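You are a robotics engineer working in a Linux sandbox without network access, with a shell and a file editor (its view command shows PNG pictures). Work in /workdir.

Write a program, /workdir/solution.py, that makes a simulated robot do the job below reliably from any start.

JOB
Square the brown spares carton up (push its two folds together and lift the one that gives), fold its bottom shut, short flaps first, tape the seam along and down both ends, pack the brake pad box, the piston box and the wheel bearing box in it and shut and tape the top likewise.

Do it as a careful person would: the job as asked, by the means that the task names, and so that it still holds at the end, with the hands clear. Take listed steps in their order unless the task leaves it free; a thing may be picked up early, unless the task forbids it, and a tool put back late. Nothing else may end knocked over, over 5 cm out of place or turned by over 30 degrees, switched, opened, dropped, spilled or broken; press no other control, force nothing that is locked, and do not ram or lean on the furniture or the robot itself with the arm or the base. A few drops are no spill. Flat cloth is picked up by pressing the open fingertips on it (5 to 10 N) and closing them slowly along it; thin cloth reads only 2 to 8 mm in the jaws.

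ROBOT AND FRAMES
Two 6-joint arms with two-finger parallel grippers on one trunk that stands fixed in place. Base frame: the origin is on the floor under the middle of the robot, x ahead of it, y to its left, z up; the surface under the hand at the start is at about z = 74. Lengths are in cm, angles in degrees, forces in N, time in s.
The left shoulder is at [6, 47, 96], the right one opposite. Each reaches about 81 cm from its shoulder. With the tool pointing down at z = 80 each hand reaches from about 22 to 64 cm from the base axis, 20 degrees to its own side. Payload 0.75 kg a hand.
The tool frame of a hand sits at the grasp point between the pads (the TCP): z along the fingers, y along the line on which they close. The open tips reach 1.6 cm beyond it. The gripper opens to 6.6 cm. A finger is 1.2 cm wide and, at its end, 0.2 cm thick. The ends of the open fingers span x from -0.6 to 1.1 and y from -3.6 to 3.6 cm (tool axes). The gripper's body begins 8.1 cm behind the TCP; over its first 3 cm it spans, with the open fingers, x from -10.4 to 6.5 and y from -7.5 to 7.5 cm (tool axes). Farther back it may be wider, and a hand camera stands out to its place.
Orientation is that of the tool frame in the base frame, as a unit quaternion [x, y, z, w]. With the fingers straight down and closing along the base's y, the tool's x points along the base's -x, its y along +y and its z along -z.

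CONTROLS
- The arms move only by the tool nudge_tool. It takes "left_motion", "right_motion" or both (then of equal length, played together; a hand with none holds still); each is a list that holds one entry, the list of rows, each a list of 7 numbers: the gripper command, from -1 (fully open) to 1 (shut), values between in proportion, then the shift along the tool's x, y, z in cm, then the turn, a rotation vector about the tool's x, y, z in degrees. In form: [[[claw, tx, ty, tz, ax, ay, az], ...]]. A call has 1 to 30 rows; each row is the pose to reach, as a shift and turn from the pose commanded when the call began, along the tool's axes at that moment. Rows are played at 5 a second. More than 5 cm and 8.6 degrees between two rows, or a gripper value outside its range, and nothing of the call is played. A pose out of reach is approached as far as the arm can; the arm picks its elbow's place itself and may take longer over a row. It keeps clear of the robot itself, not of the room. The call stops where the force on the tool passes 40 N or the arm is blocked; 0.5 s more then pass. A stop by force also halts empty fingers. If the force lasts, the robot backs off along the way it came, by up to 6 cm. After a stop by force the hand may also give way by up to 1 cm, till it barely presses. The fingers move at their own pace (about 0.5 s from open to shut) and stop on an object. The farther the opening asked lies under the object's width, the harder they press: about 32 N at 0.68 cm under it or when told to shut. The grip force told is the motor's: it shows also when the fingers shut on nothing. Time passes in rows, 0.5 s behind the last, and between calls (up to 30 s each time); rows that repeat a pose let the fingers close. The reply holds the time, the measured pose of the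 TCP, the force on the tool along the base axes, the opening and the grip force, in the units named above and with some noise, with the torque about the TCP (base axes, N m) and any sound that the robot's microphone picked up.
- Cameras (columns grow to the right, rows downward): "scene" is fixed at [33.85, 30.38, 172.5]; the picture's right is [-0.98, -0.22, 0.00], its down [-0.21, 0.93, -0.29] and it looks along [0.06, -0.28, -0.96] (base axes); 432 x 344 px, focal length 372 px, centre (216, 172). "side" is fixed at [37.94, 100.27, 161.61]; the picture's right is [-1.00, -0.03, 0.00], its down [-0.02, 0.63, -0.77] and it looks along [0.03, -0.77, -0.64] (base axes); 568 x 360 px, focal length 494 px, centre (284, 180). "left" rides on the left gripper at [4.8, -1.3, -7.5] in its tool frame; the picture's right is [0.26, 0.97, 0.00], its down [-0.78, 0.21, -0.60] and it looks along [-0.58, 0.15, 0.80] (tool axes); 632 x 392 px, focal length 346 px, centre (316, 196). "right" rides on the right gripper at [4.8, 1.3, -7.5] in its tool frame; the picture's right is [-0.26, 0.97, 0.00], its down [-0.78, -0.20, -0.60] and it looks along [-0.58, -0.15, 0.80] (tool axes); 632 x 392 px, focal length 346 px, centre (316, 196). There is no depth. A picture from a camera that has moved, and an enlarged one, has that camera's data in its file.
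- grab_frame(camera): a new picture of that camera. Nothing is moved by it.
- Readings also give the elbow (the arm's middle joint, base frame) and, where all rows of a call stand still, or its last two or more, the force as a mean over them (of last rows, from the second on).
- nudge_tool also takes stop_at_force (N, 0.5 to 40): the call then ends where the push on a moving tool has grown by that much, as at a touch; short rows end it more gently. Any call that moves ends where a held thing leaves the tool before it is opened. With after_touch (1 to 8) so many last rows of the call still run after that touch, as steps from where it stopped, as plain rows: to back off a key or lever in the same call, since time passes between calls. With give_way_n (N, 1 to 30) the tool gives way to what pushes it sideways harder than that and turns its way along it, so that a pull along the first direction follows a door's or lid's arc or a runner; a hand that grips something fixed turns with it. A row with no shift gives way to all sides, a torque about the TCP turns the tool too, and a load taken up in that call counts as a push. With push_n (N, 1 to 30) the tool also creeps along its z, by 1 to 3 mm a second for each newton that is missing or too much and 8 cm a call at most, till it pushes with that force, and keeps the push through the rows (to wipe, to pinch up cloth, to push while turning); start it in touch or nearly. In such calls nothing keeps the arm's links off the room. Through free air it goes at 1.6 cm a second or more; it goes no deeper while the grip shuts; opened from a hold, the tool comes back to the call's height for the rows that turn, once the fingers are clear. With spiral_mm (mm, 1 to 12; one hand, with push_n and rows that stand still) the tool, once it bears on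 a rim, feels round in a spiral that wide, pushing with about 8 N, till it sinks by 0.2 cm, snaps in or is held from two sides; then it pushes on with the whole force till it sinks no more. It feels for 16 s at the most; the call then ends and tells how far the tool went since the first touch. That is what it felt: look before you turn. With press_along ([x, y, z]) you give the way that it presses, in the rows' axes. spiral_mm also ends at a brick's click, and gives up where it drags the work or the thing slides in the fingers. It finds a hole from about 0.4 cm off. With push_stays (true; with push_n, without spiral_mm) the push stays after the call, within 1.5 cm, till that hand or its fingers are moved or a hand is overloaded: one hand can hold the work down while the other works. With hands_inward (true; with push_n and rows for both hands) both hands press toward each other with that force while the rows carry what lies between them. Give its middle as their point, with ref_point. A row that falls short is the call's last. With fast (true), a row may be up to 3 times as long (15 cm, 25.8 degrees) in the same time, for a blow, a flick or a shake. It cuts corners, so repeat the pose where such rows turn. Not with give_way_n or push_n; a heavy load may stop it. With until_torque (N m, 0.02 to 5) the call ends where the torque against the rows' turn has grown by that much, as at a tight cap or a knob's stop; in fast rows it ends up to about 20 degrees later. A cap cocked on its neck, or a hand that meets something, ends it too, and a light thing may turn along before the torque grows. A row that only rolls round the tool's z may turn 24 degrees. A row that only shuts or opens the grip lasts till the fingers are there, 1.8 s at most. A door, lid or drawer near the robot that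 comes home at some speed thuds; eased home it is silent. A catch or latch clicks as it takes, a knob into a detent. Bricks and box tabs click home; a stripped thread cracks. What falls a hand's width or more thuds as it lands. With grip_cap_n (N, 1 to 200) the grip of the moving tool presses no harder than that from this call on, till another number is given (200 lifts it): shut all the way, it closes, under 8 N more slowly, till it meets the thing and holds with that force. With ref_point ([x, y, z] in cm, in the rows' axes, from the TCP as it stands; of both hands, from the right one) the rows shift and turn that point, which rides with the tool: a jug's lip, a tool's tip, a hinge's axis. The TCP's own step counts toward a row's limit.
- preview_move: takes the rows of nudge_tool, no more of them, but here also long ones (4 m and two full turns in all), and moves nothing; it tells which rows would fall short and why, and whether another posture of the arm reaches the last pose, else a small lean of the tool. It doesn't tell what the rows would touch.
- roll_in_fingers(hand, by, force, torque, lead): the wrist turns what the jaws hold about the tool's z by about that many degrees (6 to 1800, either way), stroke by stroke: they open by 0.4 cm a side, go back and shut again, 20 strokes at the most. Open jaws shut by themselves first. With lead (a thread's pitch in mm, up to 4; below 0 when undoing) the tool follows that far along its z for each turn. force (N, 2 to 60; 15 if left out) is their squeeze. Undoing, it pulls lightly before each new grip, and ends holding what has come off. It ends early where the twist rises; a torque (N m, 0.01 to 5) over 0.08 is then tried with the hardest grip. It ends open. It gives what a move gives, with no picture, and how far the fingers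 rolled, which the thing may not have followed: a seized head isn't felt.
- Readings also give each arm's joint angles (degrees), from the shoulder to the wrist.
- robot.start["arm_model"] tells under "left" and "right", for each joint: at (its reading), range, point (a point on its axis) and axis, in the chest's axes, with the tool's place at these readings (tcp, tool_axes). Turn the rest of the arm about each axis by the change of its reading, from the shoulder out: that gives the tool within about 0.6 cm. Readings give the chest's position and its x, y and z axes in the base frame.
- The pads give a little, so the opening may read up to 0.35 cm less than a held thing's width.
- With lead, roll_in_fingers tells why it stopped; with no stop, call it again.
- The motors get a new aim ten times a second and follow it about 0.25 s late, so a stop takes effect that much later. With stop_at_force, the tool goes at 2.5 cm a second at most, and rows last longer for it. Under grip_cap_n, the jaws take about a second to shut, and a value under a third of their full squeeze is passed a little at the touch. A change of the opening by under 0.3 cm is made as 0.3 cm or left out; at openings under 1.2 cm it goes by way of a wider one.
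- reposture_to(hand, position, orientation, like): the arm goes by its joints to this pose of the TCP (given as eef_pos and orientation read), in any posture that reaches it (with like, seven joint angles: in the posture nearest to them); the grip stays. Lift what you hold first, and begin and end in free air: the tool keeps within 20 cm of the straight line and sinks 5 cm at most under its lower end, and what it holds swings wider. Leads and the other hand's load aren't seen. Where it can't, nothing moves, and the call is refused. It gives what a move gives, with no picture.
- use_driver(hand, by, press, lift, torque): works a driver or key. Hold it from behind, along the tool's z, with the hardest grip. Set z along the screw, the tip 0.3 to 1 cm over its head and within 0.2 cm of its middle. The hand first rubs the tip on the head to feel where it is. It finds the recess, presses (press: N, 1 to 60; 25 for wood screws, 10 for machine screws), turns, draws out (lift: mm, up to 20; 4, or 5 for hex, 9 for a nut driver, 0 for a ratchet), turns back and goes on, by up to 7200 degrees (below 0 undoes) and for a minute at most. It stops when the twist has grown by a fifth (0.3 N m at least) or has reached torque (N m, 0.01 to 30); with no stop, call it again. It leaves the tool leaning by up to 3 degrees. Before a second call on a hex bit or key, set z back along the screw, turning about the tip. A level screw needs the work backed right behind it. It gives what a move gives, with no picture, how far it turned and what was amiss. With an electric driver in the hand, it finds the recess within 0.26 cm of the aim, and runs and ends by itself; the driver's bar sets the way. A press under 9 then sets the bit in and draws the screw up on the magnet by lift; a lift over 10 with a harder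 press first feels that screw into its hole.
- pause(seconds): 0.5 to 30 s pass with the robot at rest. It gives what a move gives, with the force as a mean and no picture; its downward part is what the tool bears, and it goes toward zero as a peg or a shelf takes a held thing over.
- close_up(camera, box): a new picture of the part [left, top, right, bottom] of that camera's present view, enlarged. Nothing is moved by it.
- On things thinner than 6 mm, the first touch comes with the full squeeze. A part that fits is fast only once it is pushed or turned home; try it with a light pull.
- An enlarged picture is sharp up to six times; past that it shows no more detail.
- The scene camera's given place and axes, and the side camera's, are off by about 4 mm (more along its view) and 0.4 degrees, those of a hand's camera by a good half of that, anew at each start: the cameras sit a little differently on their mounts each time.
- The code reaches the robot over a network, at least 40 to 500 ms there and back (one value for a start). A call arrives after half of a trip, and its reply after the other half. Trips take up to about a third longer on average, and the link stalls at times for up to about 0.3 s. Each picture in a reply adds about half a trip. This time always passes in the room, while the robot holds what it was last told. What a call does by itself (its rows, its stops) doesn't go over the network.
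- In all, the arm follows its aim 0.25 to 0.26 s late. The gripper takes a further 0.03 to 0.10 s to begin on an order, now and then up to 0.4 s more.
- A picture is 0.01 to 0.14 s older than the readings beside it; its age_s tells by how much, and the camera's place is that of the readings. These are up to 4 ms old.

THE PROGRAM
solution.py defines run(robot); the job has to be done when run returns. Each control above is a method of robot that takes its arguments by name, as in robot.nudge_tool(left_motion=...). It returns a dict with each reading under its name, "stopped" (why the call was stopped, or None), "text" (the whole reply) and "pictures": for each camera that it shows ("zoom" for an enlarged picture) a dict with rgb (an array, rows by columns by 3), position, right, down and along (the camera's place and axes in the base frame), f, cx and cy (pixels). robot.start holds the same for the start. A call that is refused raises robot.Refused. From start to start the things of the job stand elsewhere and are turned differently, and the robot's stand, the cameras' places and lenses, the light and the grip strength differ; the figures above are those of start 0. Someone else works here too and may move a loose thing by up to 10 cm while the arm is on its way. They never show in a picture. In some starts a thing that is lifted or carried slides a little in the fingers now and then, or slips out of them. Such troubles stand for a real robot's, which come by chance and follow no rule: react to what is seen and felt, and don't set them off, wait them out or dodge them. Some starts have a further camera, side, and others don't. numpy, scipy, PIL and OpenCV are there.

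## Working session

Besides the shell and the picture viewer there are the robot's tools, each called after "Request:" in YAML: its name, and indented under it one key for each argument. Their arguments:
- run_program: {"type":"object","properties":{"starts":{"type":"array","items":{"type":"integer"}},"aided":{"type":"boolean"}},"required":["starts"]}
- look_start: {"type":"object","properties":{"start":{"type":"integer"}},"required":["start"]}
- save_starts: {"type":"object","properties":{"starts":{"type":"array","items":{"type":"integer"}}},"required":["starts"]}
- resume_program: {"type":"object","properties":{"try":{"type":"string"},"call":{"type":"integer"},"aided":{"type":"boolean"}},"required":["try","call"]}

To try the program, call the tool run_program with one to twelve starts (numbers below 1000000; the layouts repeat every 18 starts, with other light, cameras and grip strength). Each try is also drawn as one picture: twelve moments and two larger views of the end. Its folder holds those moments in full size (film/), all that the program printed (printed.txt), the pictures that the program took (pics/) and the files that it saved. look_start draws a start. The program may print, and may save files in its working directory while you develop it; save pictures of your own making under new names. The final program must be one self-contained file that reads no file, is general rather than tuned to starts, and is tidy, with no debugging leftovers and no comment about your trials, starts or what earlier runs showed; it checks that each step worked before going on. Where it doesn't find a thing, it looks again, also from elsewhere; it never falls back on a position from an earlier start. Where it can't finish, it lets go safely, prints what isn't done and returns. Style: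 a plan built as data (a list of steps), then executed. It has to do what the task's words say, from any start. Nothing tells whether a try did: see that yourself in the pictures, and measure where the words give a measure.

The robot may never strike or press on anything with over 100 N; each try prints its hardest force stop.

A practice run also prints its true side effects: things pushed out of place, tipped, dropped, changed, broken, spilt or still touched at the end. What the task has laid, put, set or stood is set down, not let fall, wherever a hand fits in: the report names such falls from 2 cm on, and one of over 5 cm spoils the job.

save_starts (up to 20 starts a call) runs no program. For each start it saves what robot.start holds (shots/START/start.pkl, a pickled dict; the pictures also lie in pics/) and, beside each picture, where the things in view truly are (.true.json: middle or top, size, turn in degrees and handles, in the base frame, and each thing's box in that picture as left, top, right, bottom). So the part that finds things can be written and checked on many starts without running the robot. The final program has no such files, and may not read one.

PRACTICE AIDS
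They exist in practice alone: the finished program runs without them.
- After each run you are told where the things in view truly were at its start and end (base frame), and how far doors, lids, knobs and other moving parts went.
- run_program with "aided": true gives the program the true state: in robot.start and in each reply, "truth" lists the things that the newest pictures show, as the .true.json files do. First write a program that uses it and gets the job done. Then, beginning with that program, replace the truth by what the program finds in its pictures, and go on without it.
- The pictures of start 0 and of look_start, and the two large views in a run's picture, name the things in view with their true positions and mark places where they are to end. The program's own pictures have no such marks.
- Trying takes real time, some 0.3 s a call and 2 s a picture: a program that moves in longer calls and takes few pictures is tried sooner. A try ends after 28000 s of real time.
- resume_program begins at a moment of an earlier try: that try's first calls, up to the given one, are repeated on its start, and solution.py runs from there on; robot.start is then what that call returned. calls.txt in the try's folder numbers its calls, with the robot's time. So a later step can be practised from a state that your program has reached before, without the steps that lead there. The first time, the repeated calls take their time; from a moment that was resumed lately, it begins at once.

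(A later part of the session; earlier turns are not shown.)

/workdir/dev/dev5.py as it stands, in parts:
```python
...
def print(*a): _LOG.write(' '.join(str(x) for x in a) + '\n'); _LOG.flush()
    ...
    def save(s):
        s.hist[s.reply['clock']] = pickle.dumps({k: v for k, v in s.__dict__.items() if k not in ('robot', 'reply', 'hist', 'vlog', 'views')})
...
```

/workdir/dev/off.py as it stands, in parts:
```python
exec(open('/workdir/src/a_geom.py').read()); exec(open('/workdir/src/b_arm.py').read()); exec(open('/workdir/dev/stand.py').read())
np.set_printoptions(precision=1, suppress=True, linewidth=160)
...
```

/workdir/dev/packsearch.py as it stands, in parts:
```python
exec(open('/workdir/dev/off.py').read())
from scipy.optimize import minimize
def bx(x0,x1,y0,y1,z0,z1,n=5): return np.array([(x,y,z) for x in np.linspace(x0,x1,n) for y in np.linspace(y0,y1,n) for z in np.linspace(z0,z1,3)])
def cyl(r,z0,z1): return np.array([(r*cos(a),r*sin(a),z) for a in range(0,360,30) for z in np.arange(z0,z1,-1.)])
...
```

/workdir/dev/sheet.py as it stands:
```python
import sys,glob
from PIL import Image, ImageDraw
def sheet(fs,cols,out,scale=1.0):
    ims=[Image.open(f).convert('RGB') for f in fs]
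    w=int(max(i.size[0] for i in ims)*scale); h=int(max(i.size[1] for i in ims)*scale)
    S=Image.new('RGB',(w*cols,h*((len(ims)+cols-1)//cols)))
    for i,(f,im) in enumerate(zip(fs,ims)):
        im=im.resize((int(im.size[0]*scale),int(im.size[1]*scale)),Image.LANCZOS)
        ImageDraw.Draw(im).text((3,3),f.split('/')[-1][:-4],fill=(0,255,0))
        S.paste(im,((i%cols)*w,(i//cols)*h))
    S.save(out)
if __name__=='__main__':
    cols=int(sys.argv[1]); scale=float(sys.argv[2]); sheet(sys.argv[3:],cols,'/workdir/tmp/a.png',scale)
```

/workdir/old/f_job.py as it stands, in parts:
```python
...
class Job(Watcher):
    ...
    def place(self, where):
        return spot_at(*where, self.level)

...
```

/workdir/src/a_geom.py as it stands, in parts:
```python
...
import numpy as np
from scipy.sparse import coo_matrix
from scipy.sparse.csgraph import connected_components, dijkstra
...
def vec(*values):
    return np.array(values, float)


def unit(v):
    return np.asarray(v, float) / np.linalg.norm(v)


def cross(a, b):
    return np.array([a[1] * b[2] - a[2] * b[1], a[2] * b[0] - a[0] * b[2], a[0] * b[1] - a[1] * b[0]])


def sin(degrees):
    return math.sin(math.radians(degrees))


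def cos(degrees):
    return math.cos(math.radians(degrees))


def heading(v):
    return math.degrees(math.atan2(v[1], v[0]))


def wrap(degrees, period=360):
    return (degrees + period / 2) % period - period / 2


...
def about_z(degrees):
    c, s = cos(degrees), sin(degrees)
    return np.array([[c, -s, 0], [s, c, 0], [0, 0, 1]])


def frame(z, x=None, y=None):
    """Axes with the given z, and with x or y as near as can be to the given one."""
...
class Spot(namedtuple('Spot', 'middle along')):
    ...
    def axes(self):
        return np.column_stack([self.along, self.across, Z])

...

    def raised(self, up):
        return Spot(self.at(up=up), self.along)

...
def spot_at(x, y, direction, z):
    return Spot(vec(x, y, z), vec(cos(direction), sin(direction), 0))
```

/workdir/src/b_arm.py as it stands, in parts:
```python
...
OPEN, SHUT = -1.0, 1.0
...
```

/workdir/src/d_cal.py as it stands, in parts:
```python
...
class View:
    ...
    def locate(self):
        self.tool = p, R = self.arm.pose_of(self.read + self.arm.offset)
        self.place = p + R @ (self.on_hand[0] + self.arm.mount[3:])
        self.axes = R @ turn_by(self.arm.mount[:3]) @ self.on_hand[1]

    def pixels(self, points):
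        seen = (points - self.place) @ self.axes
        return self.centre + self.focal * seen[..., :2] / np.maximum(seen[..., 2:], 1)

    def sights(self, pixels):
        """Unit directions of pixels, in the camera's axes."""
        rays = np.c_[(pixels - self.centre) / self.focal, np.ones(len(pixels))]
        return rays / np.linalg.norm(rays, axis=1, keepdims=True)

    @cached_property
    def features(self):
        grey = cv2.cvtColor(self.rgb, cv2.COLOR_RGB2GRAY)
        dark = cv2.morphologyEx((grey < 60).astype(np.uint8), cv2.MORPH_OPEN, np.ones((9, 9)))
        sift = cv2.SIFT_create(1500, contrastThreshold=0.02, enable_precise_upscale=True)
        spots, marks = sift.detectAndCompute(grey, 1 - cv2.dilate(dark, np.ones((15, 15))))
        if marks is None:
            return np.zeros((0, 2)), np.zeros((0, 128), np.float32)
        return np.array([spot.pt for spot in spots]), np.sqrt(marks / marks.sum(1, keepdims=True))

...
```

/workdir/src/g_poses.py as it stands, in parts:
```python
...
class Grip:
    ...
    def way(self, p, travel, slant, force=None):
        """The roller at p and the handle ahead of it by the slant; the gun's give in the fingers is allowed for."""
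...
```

View /workdir/tmp/a.png

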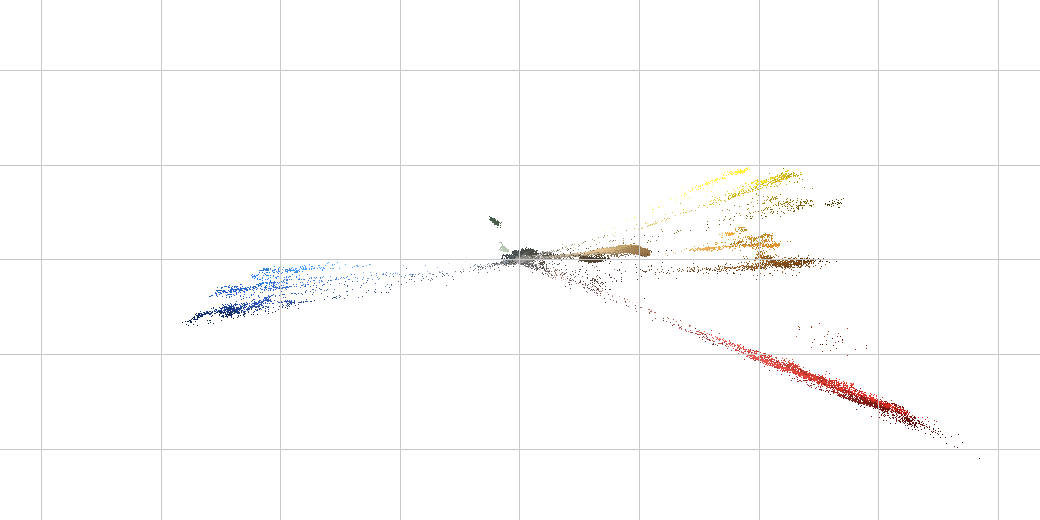

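```bash
cd /workdir && cat > src/e_fit.py <<'E'

# --------------------------------------------------------------------------- fitting shapes to pictures
# Hue, its tolerance, and the strengths of colour between which a pixel counts.
COLOURS = {'card': (3, 11, 0.085, 0.34), 'taped card': (3, 10, 0.085, 1), 'tape': (1, 10, 0.27, 1),
           'red': (-26, 13, 0.24, 1), 'yellow': (20, 10.5, 0.21, 1), 'blue': (186, 22, 0.19, 1)}
BOXES = {'piston box': ('blue', vec(7.5, 5.4, 5.2)), 'brake pad box': ('red', vec(9, 5, 3)),
         'wheel bearing box': ('yellow', vec(8, 4.6, 2.8))}
CORNERS = vec(*[(x, y, z) for x in (-1, 1) for y in (-1, 1) for z in (-1, 1)])


def box_shape(size):
    return [CORNERS * size / 2 + size[2] / 2 * Z]


def carton_shape(wall=90, upper=(0, 0, 0), lower=(0, 0, 0)):
    """Walls and flaps of the upright carton, about its middle. Flap angles: short flaps, front flap, back flap."""
    slant = 7.5 * vec(cos(wall), sin(wall), 0)
    folds = [-10.5 * X - slant, 10.5 * X - slant, 10.5 * X + slant, -10.5 * X + slant]
    panels = []
    for k, (which, half) in enumerate(((1, 5.05), (0, 4.7), (2, 5.05), (0, 4.7))):
        ends = np.array([folds[k], folds[(k + 1) % 4]])
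        along = unit(ends[1] - ends[0])
        out = cross(along, Z)
        ends += 0.17 * np.array([out - along, out + along])
        panels.append([end + up * half * Z + face * out for end in ends for up in (-1, 1) for face in (-0.17, 0.17)])
        for up, angle in ((1, upper[which]), (-1, lower[which])):
            flap, normal = up * Z * cos(angle) - out * sin(angle), up * Z * sin(angle) + out * cos(angle)
            panels.append([end + up * half * Z + reach * flap + face * normal
                           for end in ends for reach in (0, 7.5) for face in (-0.17, 0.17)])
    return np.array(panels)


def lying_shape(wall):
    """The carton on its front wall."""
    return carton_shape(wall)[..., [0, 2, 1]] + (0.35 + 7.5 * sin(wall)) * Z


def gun_shapes():
    """The handle and the roll with its hub, in the gun's axes."""
    ring = np.array([(cos(a), sin(a), 0) for a in range(0, 360, 15)])
    return [CORNERS * (6, 1, 1.6), np.vstack([5 * ring + (12, 2.95, w) for w in (-2.4, 2.4)])]


def cover(view, hulls):
    """The pixels that the convex hulls cover."""
    mask = np.zeros(view.rgb.shape[:2], np.uint8)
    for hull in hulls:
        points = np.clip(view.pixels(hull), -2000, 2000)
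        cv2.fillConvexPoly(mask, cv2.convexHull(np.int32(np.round(16 * points))), 1, shift=4)
    return mask


def likeness(view, colours, whole=False):
    """For each pixel from 1, has one of the colours, over 0, cannot tell, to -1, has not."""
    hue, strength, light = view.tints
    score = np.full(hue.shape, -1, np.float32)
    for colour in colours:
        middle, spread, least, most = COLOURS[colour]
        fits = (np.abs(wrap(hue - middle)) < spread + 0.3 / (strength + 0.01)) & (strength < most)
        score = np.maximum(score, np.where(fits, np.clip((strength / least - 1) * 2.5, -1, 1), -1))
    score *= np.clip((light - 0.1) / 0.1, 0, 1) * (1 - view.hidden)
    score[(score > 0) & (view.backdrop > 0)] = 0
    if whole:
        joined = cv2.morphologyEx(np.uint8(score > 0.5), cv2.MORPH_OPEN, np.ones((2, 2)))
        for outline in cv2.findContours(cv2.dilate(joined, np.ones((3, 3))), cv2.RETR_EXTERNAL, cv2.CHAIN_APPROX_SIMPLE)[0]:
            inside = cv2.fillConvexPoly(np.zeros_like(joined), cv2.convexHull(outline), 1)
            score[cv2.erode(inside, np.ones((5, 5))) > 0] = 1
    return score


class Fit:
    """The values with which a shape covers its colour best in the views."""

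    def __init__(self, views, scores, shape, guess, steps):
        self.views, self.scores, self.shape, self.steps = views, scores, shape, vec(*steps)
        self.values = vec(*guess)
        for size in (4, 1, 0.3):
            simplex = self.values + size * np.vstack([0 * self.steps, np.diag(self.steps)])
            self.values = minimize(lambda values: -self.merit(values), self.values, method='Nelder-Mead',
                                   options={'initial_simplex': simplex, 'xatol': 0.1 * size, 'fatol': 1e9, 'maxfev': 250}).x
        self.best = self.merit(self.values)

    def merit(self, values):
        hulls = self.shape(*values)
        return sum(cv2.sumElems(cv2.copyTo(score, cover(view, hulls)))[0] for view, score in zip(self.views, self.scores))

    @cached_property
    def misfit(self):
        """The share of the pixels near the outline that speak against it."""
        wrong = told = 1.0
        for view, score in zip(self.views, self.scores):
            inside = cover(view, self.shape(*self.values))
            near, far = (cv2.morphologyEx(inside, cv2.MORPH_GRADIENT, np.ones((n, n))) > 0 for n in (5, 17))
            agreed = (score * (2.0 * inside - 1))[far & ~near]
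            wrong, told = wrong - agreed[agreed < 0].sum(), told + np.abs(agreed).sum()
        return wrong / told

    def firmness(self, moves):
        """The least number of pixels that speak against any of these moves, made either way."""
        return min(self.best - self.merit(self.values + way * move) for move in moves for way in (-1, 1))
E
python3 - <<'E'
p='/workdir/src/a_geom.py'; s=open(p).read()
s=s.replace("from scipy.sparse import coo","from scipy.optimize import minimize\nfrom scipy.sparse import coo")
s=s.replace("    def raised(self, up):","    def holds(self, hulls):\n        return [self.middle + hull @ self.axes.T for hull in hulls]\n\n    def raised(self, up):")
open(p,'w').write(s)
p='/workdir/src/d_cal.py'; s=open(p).read()
s=s.replace('''    @cached_property
    def features''','''    def on_level(self, pixels, z):
        rays = self.sights(pixels) @ self.axes.T
        return self.place + rays * (z - self.place[2]) / np.minimum(rays[:, 2:], -1e-3)

    @cached_property
    def tints(self):
        """Hue, strength of colour and lightness of each pixel, against the grey of the table."""
        def parts(rgb):
            red, green, blue = np.moveaxis(rgb, -1, 0)
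            total = red + green + blue + 1e-3
            warm, lime = (red - blue) / total, (2 * green - red - blue) / total / 3 ** 0.5
            return np.degrees(np.arctan2(lime, warm)), np.hypot(warm, lime), rgb.max(-1)

        rgb = cv2.GaussianBlur(np.float32(self.rgb), (0, 0), 0.7)
        grey = rgb[(parts(rgb)[1] < 0.07) & (rgb.min(-1) > 105)]
        return parts(rgb / (np.median(grey, axis=0) if len(grey) > 3000 else np.float32(170)))

    @cached_property
    def features''')
open(p,'w').write(s)
E
cat > cal/load.py <<'E'
import pickle,time,glob,sys,types,builtins
for f in sorted(glob.glob('/workdir/src/[a-y]_*.py')): exec(compile(open(f).read(),f.split('/')[-1],'exec'))
from PIL import Image
np.set_printoptions(precision=2, suppress=True, linewidth=170)
def fm(v, n=1): return '(' + ' '.join(f'{x:.{n}f}' for x in np.ravel(v)) + ')'
G=globals()
class U(pickle.Unpickler):
    def find_class(s,m,n): return G[n] if n in G and 'run_path' in m else super().find_class(m,n)
def load(run):
    arms,vlog,lm=U(open(f'/workdir/runs/{run}/views.pkl','rb')).load()
    for d in vlog: d['view'].locate(); d['view'].__dict__.pop('tints',0)
    return arms,vlog,lm
def outline(view,hulls,img=None,col=(0,255,0)):
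    img=view.rgb.copy() if img is None else img; m=cover(view,hulls)
    cv2.drawContours(img,cv2.findContours(m,cv2.RETR_LIST,cv2.CHAIN_APPROX_NONE)[0],-1,col,1); return img
def sheet(ims,cols,scale=1):
    ims=[cv2.resize(i,None,fx=scale,fy=scale,interpolation=cv2.INTER_AREA) for i in ims]; ims+=[0*ims[0]]*(-len(ims)%cols)
    Image.fromarray(np.vstack([np.hstack(ims[i:i+cols]) for i in range(0,len(ims),cols)])).save('/workdir/tmp/a.png')
E
cat > cal/t2.py <<'E'
exec(open('/workdir/cal/load.py').read())
arms,vlog,lm=load('084_start10'); V=[d['view'] for d in vlog if d['tag']=='sur']; T=vlog[-1]['truth']; ims=[]
def fingers(v,claw=OPEN):
    p,R=v.tool; out=[]
    for s in (1,-1):
        y=1.65*(1-claw); pts=[(x,s*(y+dy),z) for x,dy,z in [(-0.1,-0.1,1.8),(1.2,-0.1,1.8),(-0.1,0.4,1.8),(1.2,0.4,1.8),(-2.9,0.4,-4.6),(2.9,0.4,-4.6),(-2.9,2.8,-4.6),(2.9,2.8,-4.6)]]
        out.append(p+vec(*pts)@R.T)
    return out
for v in V: v.hidden=cover(v,fingers(v)); v.backdrop=0*v.hidden; ims.append(outline(v,fingers(v),col=(255,0,255)))
def test(name,colours,shape,true,whole,per=180):
    sc=[likeness(v,colours,whole) for v in V]
    for use in [range(5)]+[[k] for k in range(5)]:
        t=time.time(); f=Fit([V[k] for k in use],[sc[k] for k in use],lambda x,y,a: spot_at(x,y,a,74).holds(shape),true+(2,-1.5,10),(1,1,4))
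        if f.best>300: print(name,list(use),'err',fm(f.values-true,2),'merit %.0f misfit %.3f firm %.0f t %.1f'%(f.best,f.misfit,f.firmness(np.diag([.5,.5,3])),time.time()-t))
        if len(use)>1:
            for v,im in zip(V,ims): outline(v,f.shape(*f.values),im)
for n,(c,s) in BOXES.items(): test(n,[c],box_shape(s),vec(*T[n]['centre'][:2],T[n]['yaw']),True)
print([k for k in T if not k.startswith('C ')], T.get('red tape gun'))
t=T['C left wall']; e=about_z(-86)@X; print(T['C inside'],t)
c=(vec(*T['C front top flap']['centre'])+vec(*T['C front bottom flap']['centre']))/2+7.5*e
test('flat',['card'],lying_shape(2),vec(*c[:2],-86),False)
test('gun',['red','tape'],[h+2.9*Z for h in gun_shapes()],vec(35,-65.2,0),False)
sheet(ims,2,1)
E
python3 cal/t2.py
```

```text
piston box [0, 1, 2, 3, 4] err (0.08 0.09 0.72) merit 3246 misfit 0.090 firm 71 t 0.1
piston box [1] err (0.16 0.20 1.19) merit 1901 misfit 0.142 firm 22 t 0.0
piston box [4] err (-0.03 -0.04 0.53) merit 1305 misfit 0.001 firm 37 t 0.0
brake pad box [0, 1, 2, 3, 4] err (0.04 0.13 -0.38) merit 8890 misfit 0.001 firm 141 t 0.1
brake pad box [1] err (0.11 0.12 -0.68) merit 3383 misfit 0.001 firm 105 t 0.0
brake pad box [2] err (0.03 0.12 -0.85) merit 3167 misfit 0.001 firm 65 t 0.0
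brake pad box [4] err (0.00 0.01 -1.75) merit 2431 misfit 0.000 firm 31 t 0.0
wheel bearing box [0, 1, 2, 3, 4] err (0.07 0.00 1.25) merit 5024 misfit 0.002 firm 78 t 0.1
wheel bearing box [1] err (0.15 -0.02 0.01) merit 1468 misfit 0.001 firm 36 t 0.0
wheel bearing box [2] err (-0.03 0.14 0.20) merit 1646 misfit 0.006 firm 18 t 0.0
wheel bearing box [4] err (-0.01 -0.06 -1.33) merit 1883 misfit 0.000 firm 29 t 0.0
['brake pad box', 'piston box', 'wheel bearing box', 'C', 'leaflet', 'red tape gun'] {'name': 'red tape gun', 'centre': [49.4, -63.5, 76.9], 'size': [30.7, 12.5, 5.8], 'yaw': 0.0, 'tilt': 0, 'foot_top_z': [74.0, 79.8], 'handles': [[40.0, -65.2, 76.9]], 'seen': 121.8}
{'name': 'brown spares carton inside', 'top': [35.3, -26.2, 81.8], 'size': [19.8, 13.8], 'yaw': -86.0, 'seen': 126.1} {'name': 'brown spares carton left wall', 'centre': [39.5, -22.9, 74.8], 'moves': 'turns', 'axis': [-1.0, -0.08, 0.0], 'pivot': [40.1, -30.4, 74.9], 'now': 2.0, 'shut_open': [90.0, 0.0], 'seen': 126.1}
flat [0, 1, 2, 3, 4] err (0.13 -0.08 0.49) merit 81875 misfit 0.018 firm 960 t 0.2
flat [0] err (0.09 0.49 0.30) merit 32333 misfit 0.007 firm 303 t 0.1
flat [1] err (0.11 -0.42 0.29) merit 11709 misfit 0.000 firm 359 t 0.0
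flat [4] err (0.18 -0.40 0.51) merit 38505 misfit 0.000 firm 520 t 0.0
gun [0, 1, 2, 3, 4] err (5.95 0.06 -0.47) merit 7183 misfit 0.047 firm 176 t 0.1
gun [0] err (5.95 0.06 -0.47) merit 7183 misfit 0.047 firm 176 t 0.0
```

View /workdir/tmp/a.png

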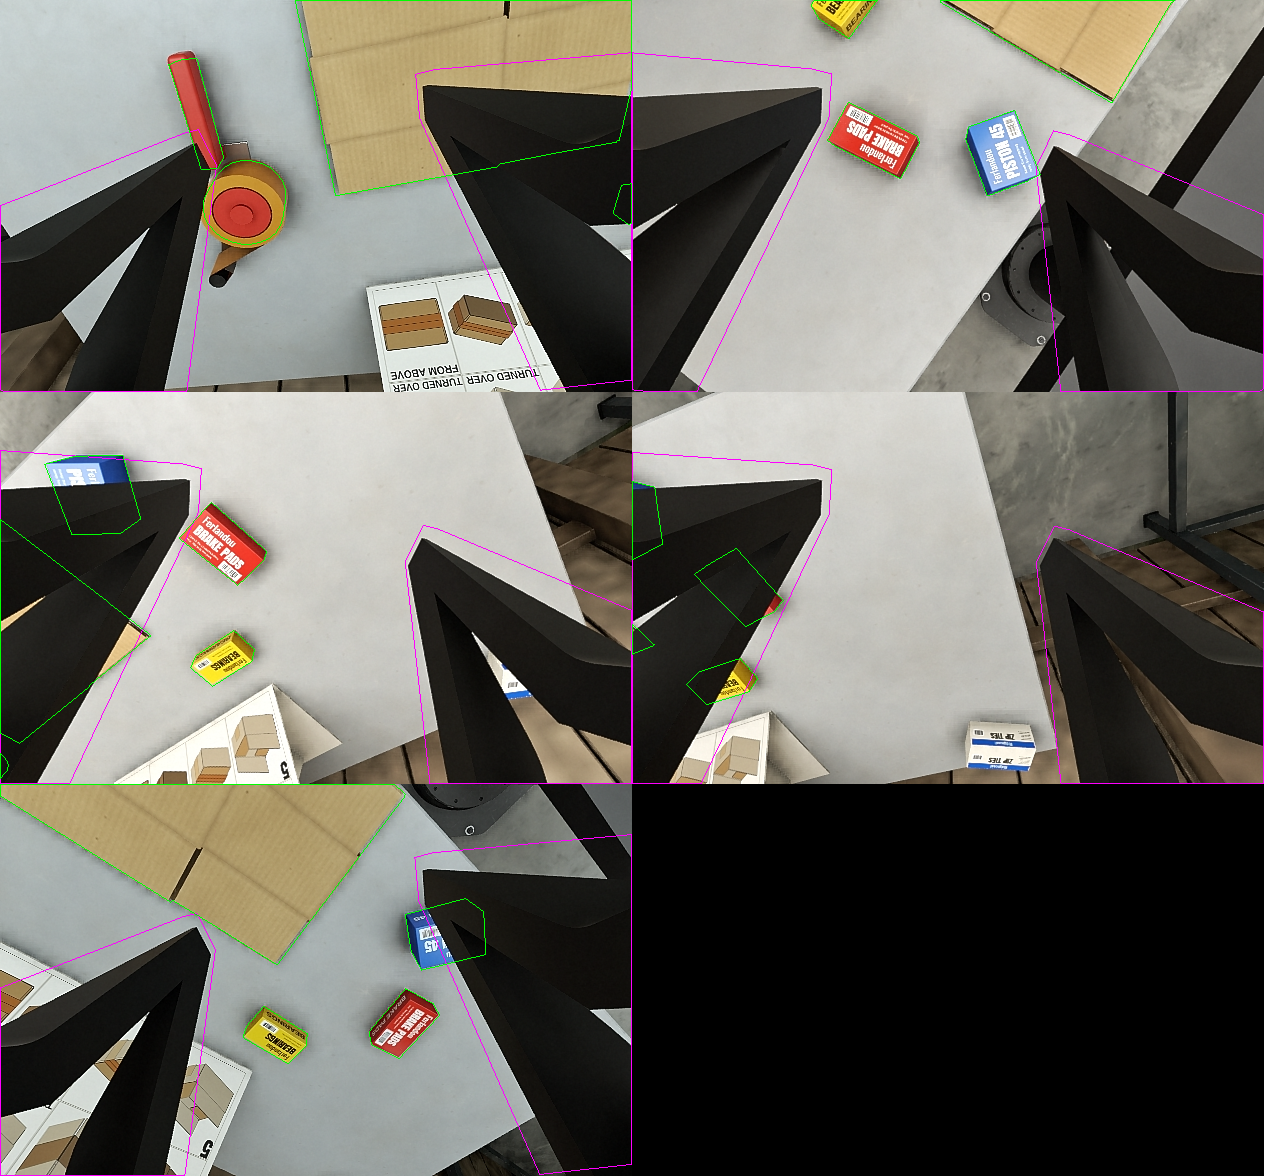

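```bash
cd /workdir; grep -l "FROM='04[0-3]" dev/*.py; cat dev/e26.py | cut -c1-250; for r in 043 044 047; do echo == $r; cut -c1-200 runs/${r}_start0/log.txt | sed 's/ b([^)]*) t([^)]*)//' | head -9; done; cat > cal/t3.py <<'E'
exec(open('/workdir/cal/load.py').read())
arms,vlog,lm=load('084_start10')
def board(P):
    rng=np.random.default_rng(0); P=P[(P[:,2]>76)&(P[:,2]<110)&(P[:,0]>45)&(P[:,0]<110)]; best=np.zeros(0)
    for _ in range(400):
        a,b,c=P[rng.choice(len(P),3,False)]; n=unit(cross(b-a,c-a))
        on=P[np.abs((P-a)@n)<0.5]
        if 0.2<abs(n[2])<0.8 and len(on)>len(best): best=on
    m=best.mean(0); n=np.linalg.svd(best-m,full_matrices=False)[2][2]; R=frame(n*np.sign(n[2]),y=Z); q=(best-m)@R
    lo,hi=np.percentile(q,[1,99],axis=0); print(len(P),len(best),'tilt',math.degrees(math.asin(abs(n[2]))),'head',heading(R[:,0]),lo,hi,q.min(0),q.max(0),'mid',m+R@(lo+hi)/2,'foot',m-R[:,1]*(m[2]-74)/R[2,1])
board(lm); print(vlog[-1]['truth']['leaflet'])
V=[d['view'] for d in vlog if d['tag']=='sur']
for v in V: v.hidden=np.zeros(v.rgb.shape[:2],np.uint8); v.backdrop=v.hidden
ring = np.array([(cos(a), sin(a), 0) for a in range(0, 360, 15)])
sc=[likeness(V[0],['red','tape'])]
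f=Fit(V[:1],sc,lambda a,b,u,v,r,w,h: spot_at(40,-65.2,0,76.9).holds([CORNERS*((b-a)/2,w,h)+((a+b)/2,0,0),np.vstack([r*ring+(u,v,z) for z in (-2.4,2.4)])]),(-6,6,12,2.95,5,1,1.6),[.4]*7); print(f.values,f.misfit)
im=outline(V[0],f.shape(*f.values))[30:310,130:330]; Image.fromarray(np.hstack([cv2.resize(x,None,fx=2.5,fy=2.5,interpolation=0) for x in (im,np.uint8(127*(1+sc[0][30:310,130:330,None]*np.ones(3))))])).save('/workdir/tmp/a.png')
E
python3 cal/t3.py
```

```text
dev/e26.py
FROM='040_start0'
def main(b):
    b.ignore.add('red tape gun'); RO=b.mem['roller']
    c,eL,eH=b.cframe(); P=lambda h,z: c-3*eL+h*eH+(1.95+z)*Z
    b.go(left=[Way(vec(34,5,90),None),Way(vec(34,30,92),None)],right=[Way(P(0,8)+10*eL,gunR(b,eL,30),at=RO)])
    R=gunR(b,-eH,25)
    b.go(right=[Way(P(1,5),R,at=RO)],speed=3)
    b.go(right=[Way(P(1,1),R,at=RO),Way(P(1,0),R,force=-7*Z,at=RO)],speed=0.7,hold=6); b.state('press','r')
    for k,h in enumerate((-3,-7,-11)):
        b.go(right=[Way(P(h,0),R,force=-7*Z,at=RO)],speed=0.4); b.zoom('side',P(h+3,2),8,f'a{k}'); b.state(f'h{h}','r'); gunrel(b)
    b.go(right=[Way(P(h,3),R,at=RO)],speed=1); b.zoom('side',P(h+3,2),8,f'a4')
== 043
resumed 53.6 53.6
[57.7] a040 C(44.5 -6.9 74.3) y-96 t1 W(41.7) |l(45.8 3.7 74.2) e(-0.0 0.0 0.0) F(7 2 -2) |r(42.6 -28.8 83.8) e(0.3 0.1 0.5) F(0 -7 0)
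[61.2] a090 C(44.6 -6.5 74.5) y-97 t1 W(87.6) |l(46.0 4.2 74.4) e(0.2 0.4 0.0) F(1 2 1) |r(43.9 -18.2 89.1) e(0.3 -0.2 0.1) F(-5 -4 1)
[69.0] b140a C(45.3 -1.1 74.2) y-98 t0 W(32.0) |l(42.9 22.2 96.3) e(-0.1 0.2 0.3) F(1 0 -2) |r(44.5 -5.8 83.6) e(-0.2 -0.2 -0.7) F(-4 -3 1)
[72.8]  C(45.3 -1.1 74.2) y-98 t0 W(32.0) |r(43.2 -17.0 88.9) e(-0.2 -0.0 -0.7) F(4 4 -2)
[75.0] b140b C(45.3 -1.1 74.2) y-98 t0 W(32.0) |l(43.0 22.2 96.4) e(-0.0 0.2 0.4) F(2 -1 -1) |r(43.3 -17.0 91.6) e(0.0 -0.1 -0.0) F(0 0 -3)
== 044
resumed 61.2 61.2
[63.8] a0 C(44.5 -6.5 74.5) y-97 t2 W(88.4) |l(46.0 4.2 74.6) e(-0.0 0.0 0.0) F(0 1 2) |r(43.5 -17.9 89.1) e(0.3 -0.5 -0.2) F(6 1 5)
[66.2] a094 C(44.5 -6.4 74.5) y-97 t2 W(94.8) |l(46.0 4.2 74.6) e(-0.0 0.0 0.0) F(0 0 3) |r(43.7 -16.3 89.1) e(0.3 -0.4 -0.2) F(-2 -4 7)
[68.6] a100 C(44.5 -6.5 74.5) y-97 t2 W(101.4) |l(46.0 4.2 74.6) e(-0.0 0.0 0.0) F(0 1 4) |r(43.9 -14.6 89.0) e(0.2 -0.3 -0.1) F(-2 -2 6)
[71.0] a106 C(44.7 -6.4 74.6) y-98 t2 W(106.3) |l(46.5 4.7 74.6) e(0.5 0.5 0.0) F(0 4 3) |r(44.1 -13.4 88.7) e(0.3 -0.6 -0.0) F(-5 -7 11)
== 047
resumed 71.3 71.3
[73.9] a60 C(46.0 -9.6 82.5) y-105 t54 W(135.0) |l(48.0 -3.6 92.5) e(3.1 2.6 -0.5) F(-3 13 2) |r(44.1 -18.2 88.6) e(0.8 -1.3 -0.5) F(-3 -9 9)
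[80.3] b C(46.7 -5.0 74.6) y-103 t2 W(83.8) |l(47.7 5.7 74.6) e(1.6 1.3 0.1) F(-2 8 4) |r(44.0 -17.7 88.8) e(0.8 -0.8 -0.4) F(0 -3 11)
[84.3] c C(46.1 -4.6 74.2) y-102 t0 W(80.8) |l(46.8 8.5 75.5) e(0.2 0.2 0.1) F(4 -2 -4) |r(43.3 -16.8 92.0) e(0.1 0.0 0.0) F(1 1 -3)
431 319 tilt 30.216952143801752 head -86.29831593513387 [-18.79 -19.93  -0.44] [22.1   7.39  0.45] [-19.02 -20.5   -0.49] [172.99  13.85   0.55] mid [ 79.12 -25.91  88.41] foot [ 70.65 -24.79  74.  ]
{'name': 'leaflet', 'centre': [80.5, -25.8, 87.3], 'size': [42.0, 19.3, 26.5], 'yaw': -86.0, 'tilt': 0, 'foot_top_z': [74.0, 100.5], 'seen': 80.2}
[-5.69  6.98 13.21  2.69  5.25 -0.61  2.18] 0.024925638712411217
```

View /workdir/tmp/a.png

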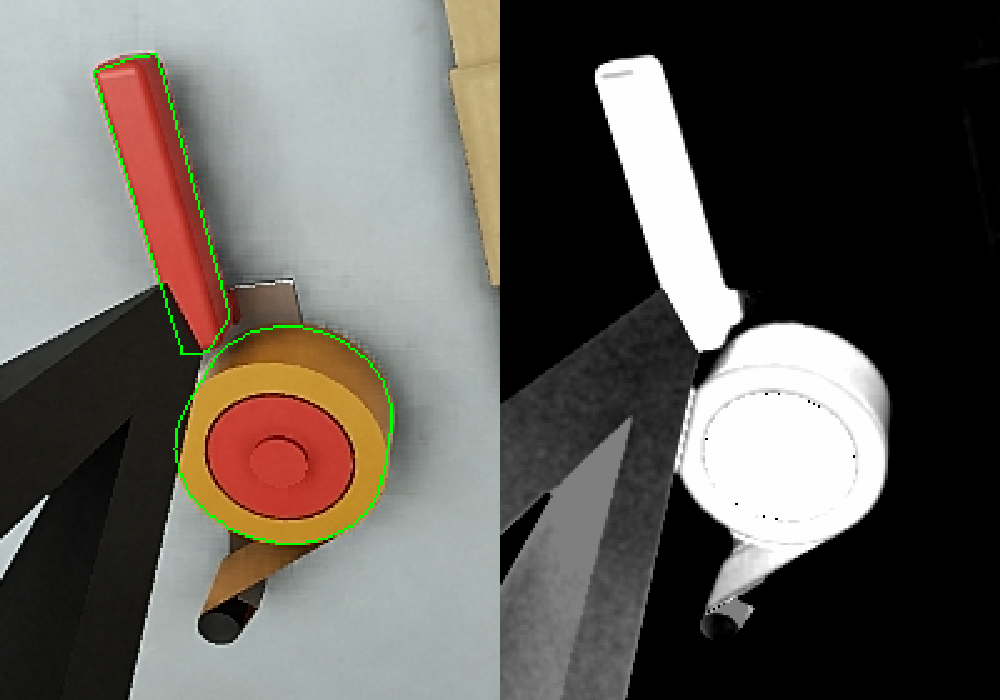

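```bash
cd /workdir && cat dev/e49.py | cut -c1-250; python3 dev/sheet.py 2 1 runs/078_start0/grip*.png
```

```text
FROM='076_start0'
def main(b):
    b.see(17.9); [b.blocks.pop(n,0) for n in ('piston box','brake pad box','wheel bearing box')]
    for n in ('piston box','brake pad box','wheel bearing box'): b.truth.pop(n,0)
    up=b.update
    def u2():
        up(); [b.blocks.pop(n,0) for n in ('piston box','brake pad box','wheel bearing box')]
    b.update=u2
    b.fold_flaps(ON_BOTTOM,-1,False); b.see(17.9,'a1')
    b.fold_flaps(ON_BOTTOM,1,True); b.see(17.3,'a2')
    b.carry(b.place(TAPE_PLACE),(6.5,6.5),lean=65); b.see(17.3,'a25')
    b.shut_flaps(ON_BOTTOM); b.see(10.6,'a3'); b.state('','l'); b.pic('left','a4')
    H,C,t=gunframe(b); b.gun=b.mem['gun']=spot_at(H[0],H[1],t['yaw'],74); b.take_gun(); b.zoom('scene',(45,-35,92),25,'a5')
```

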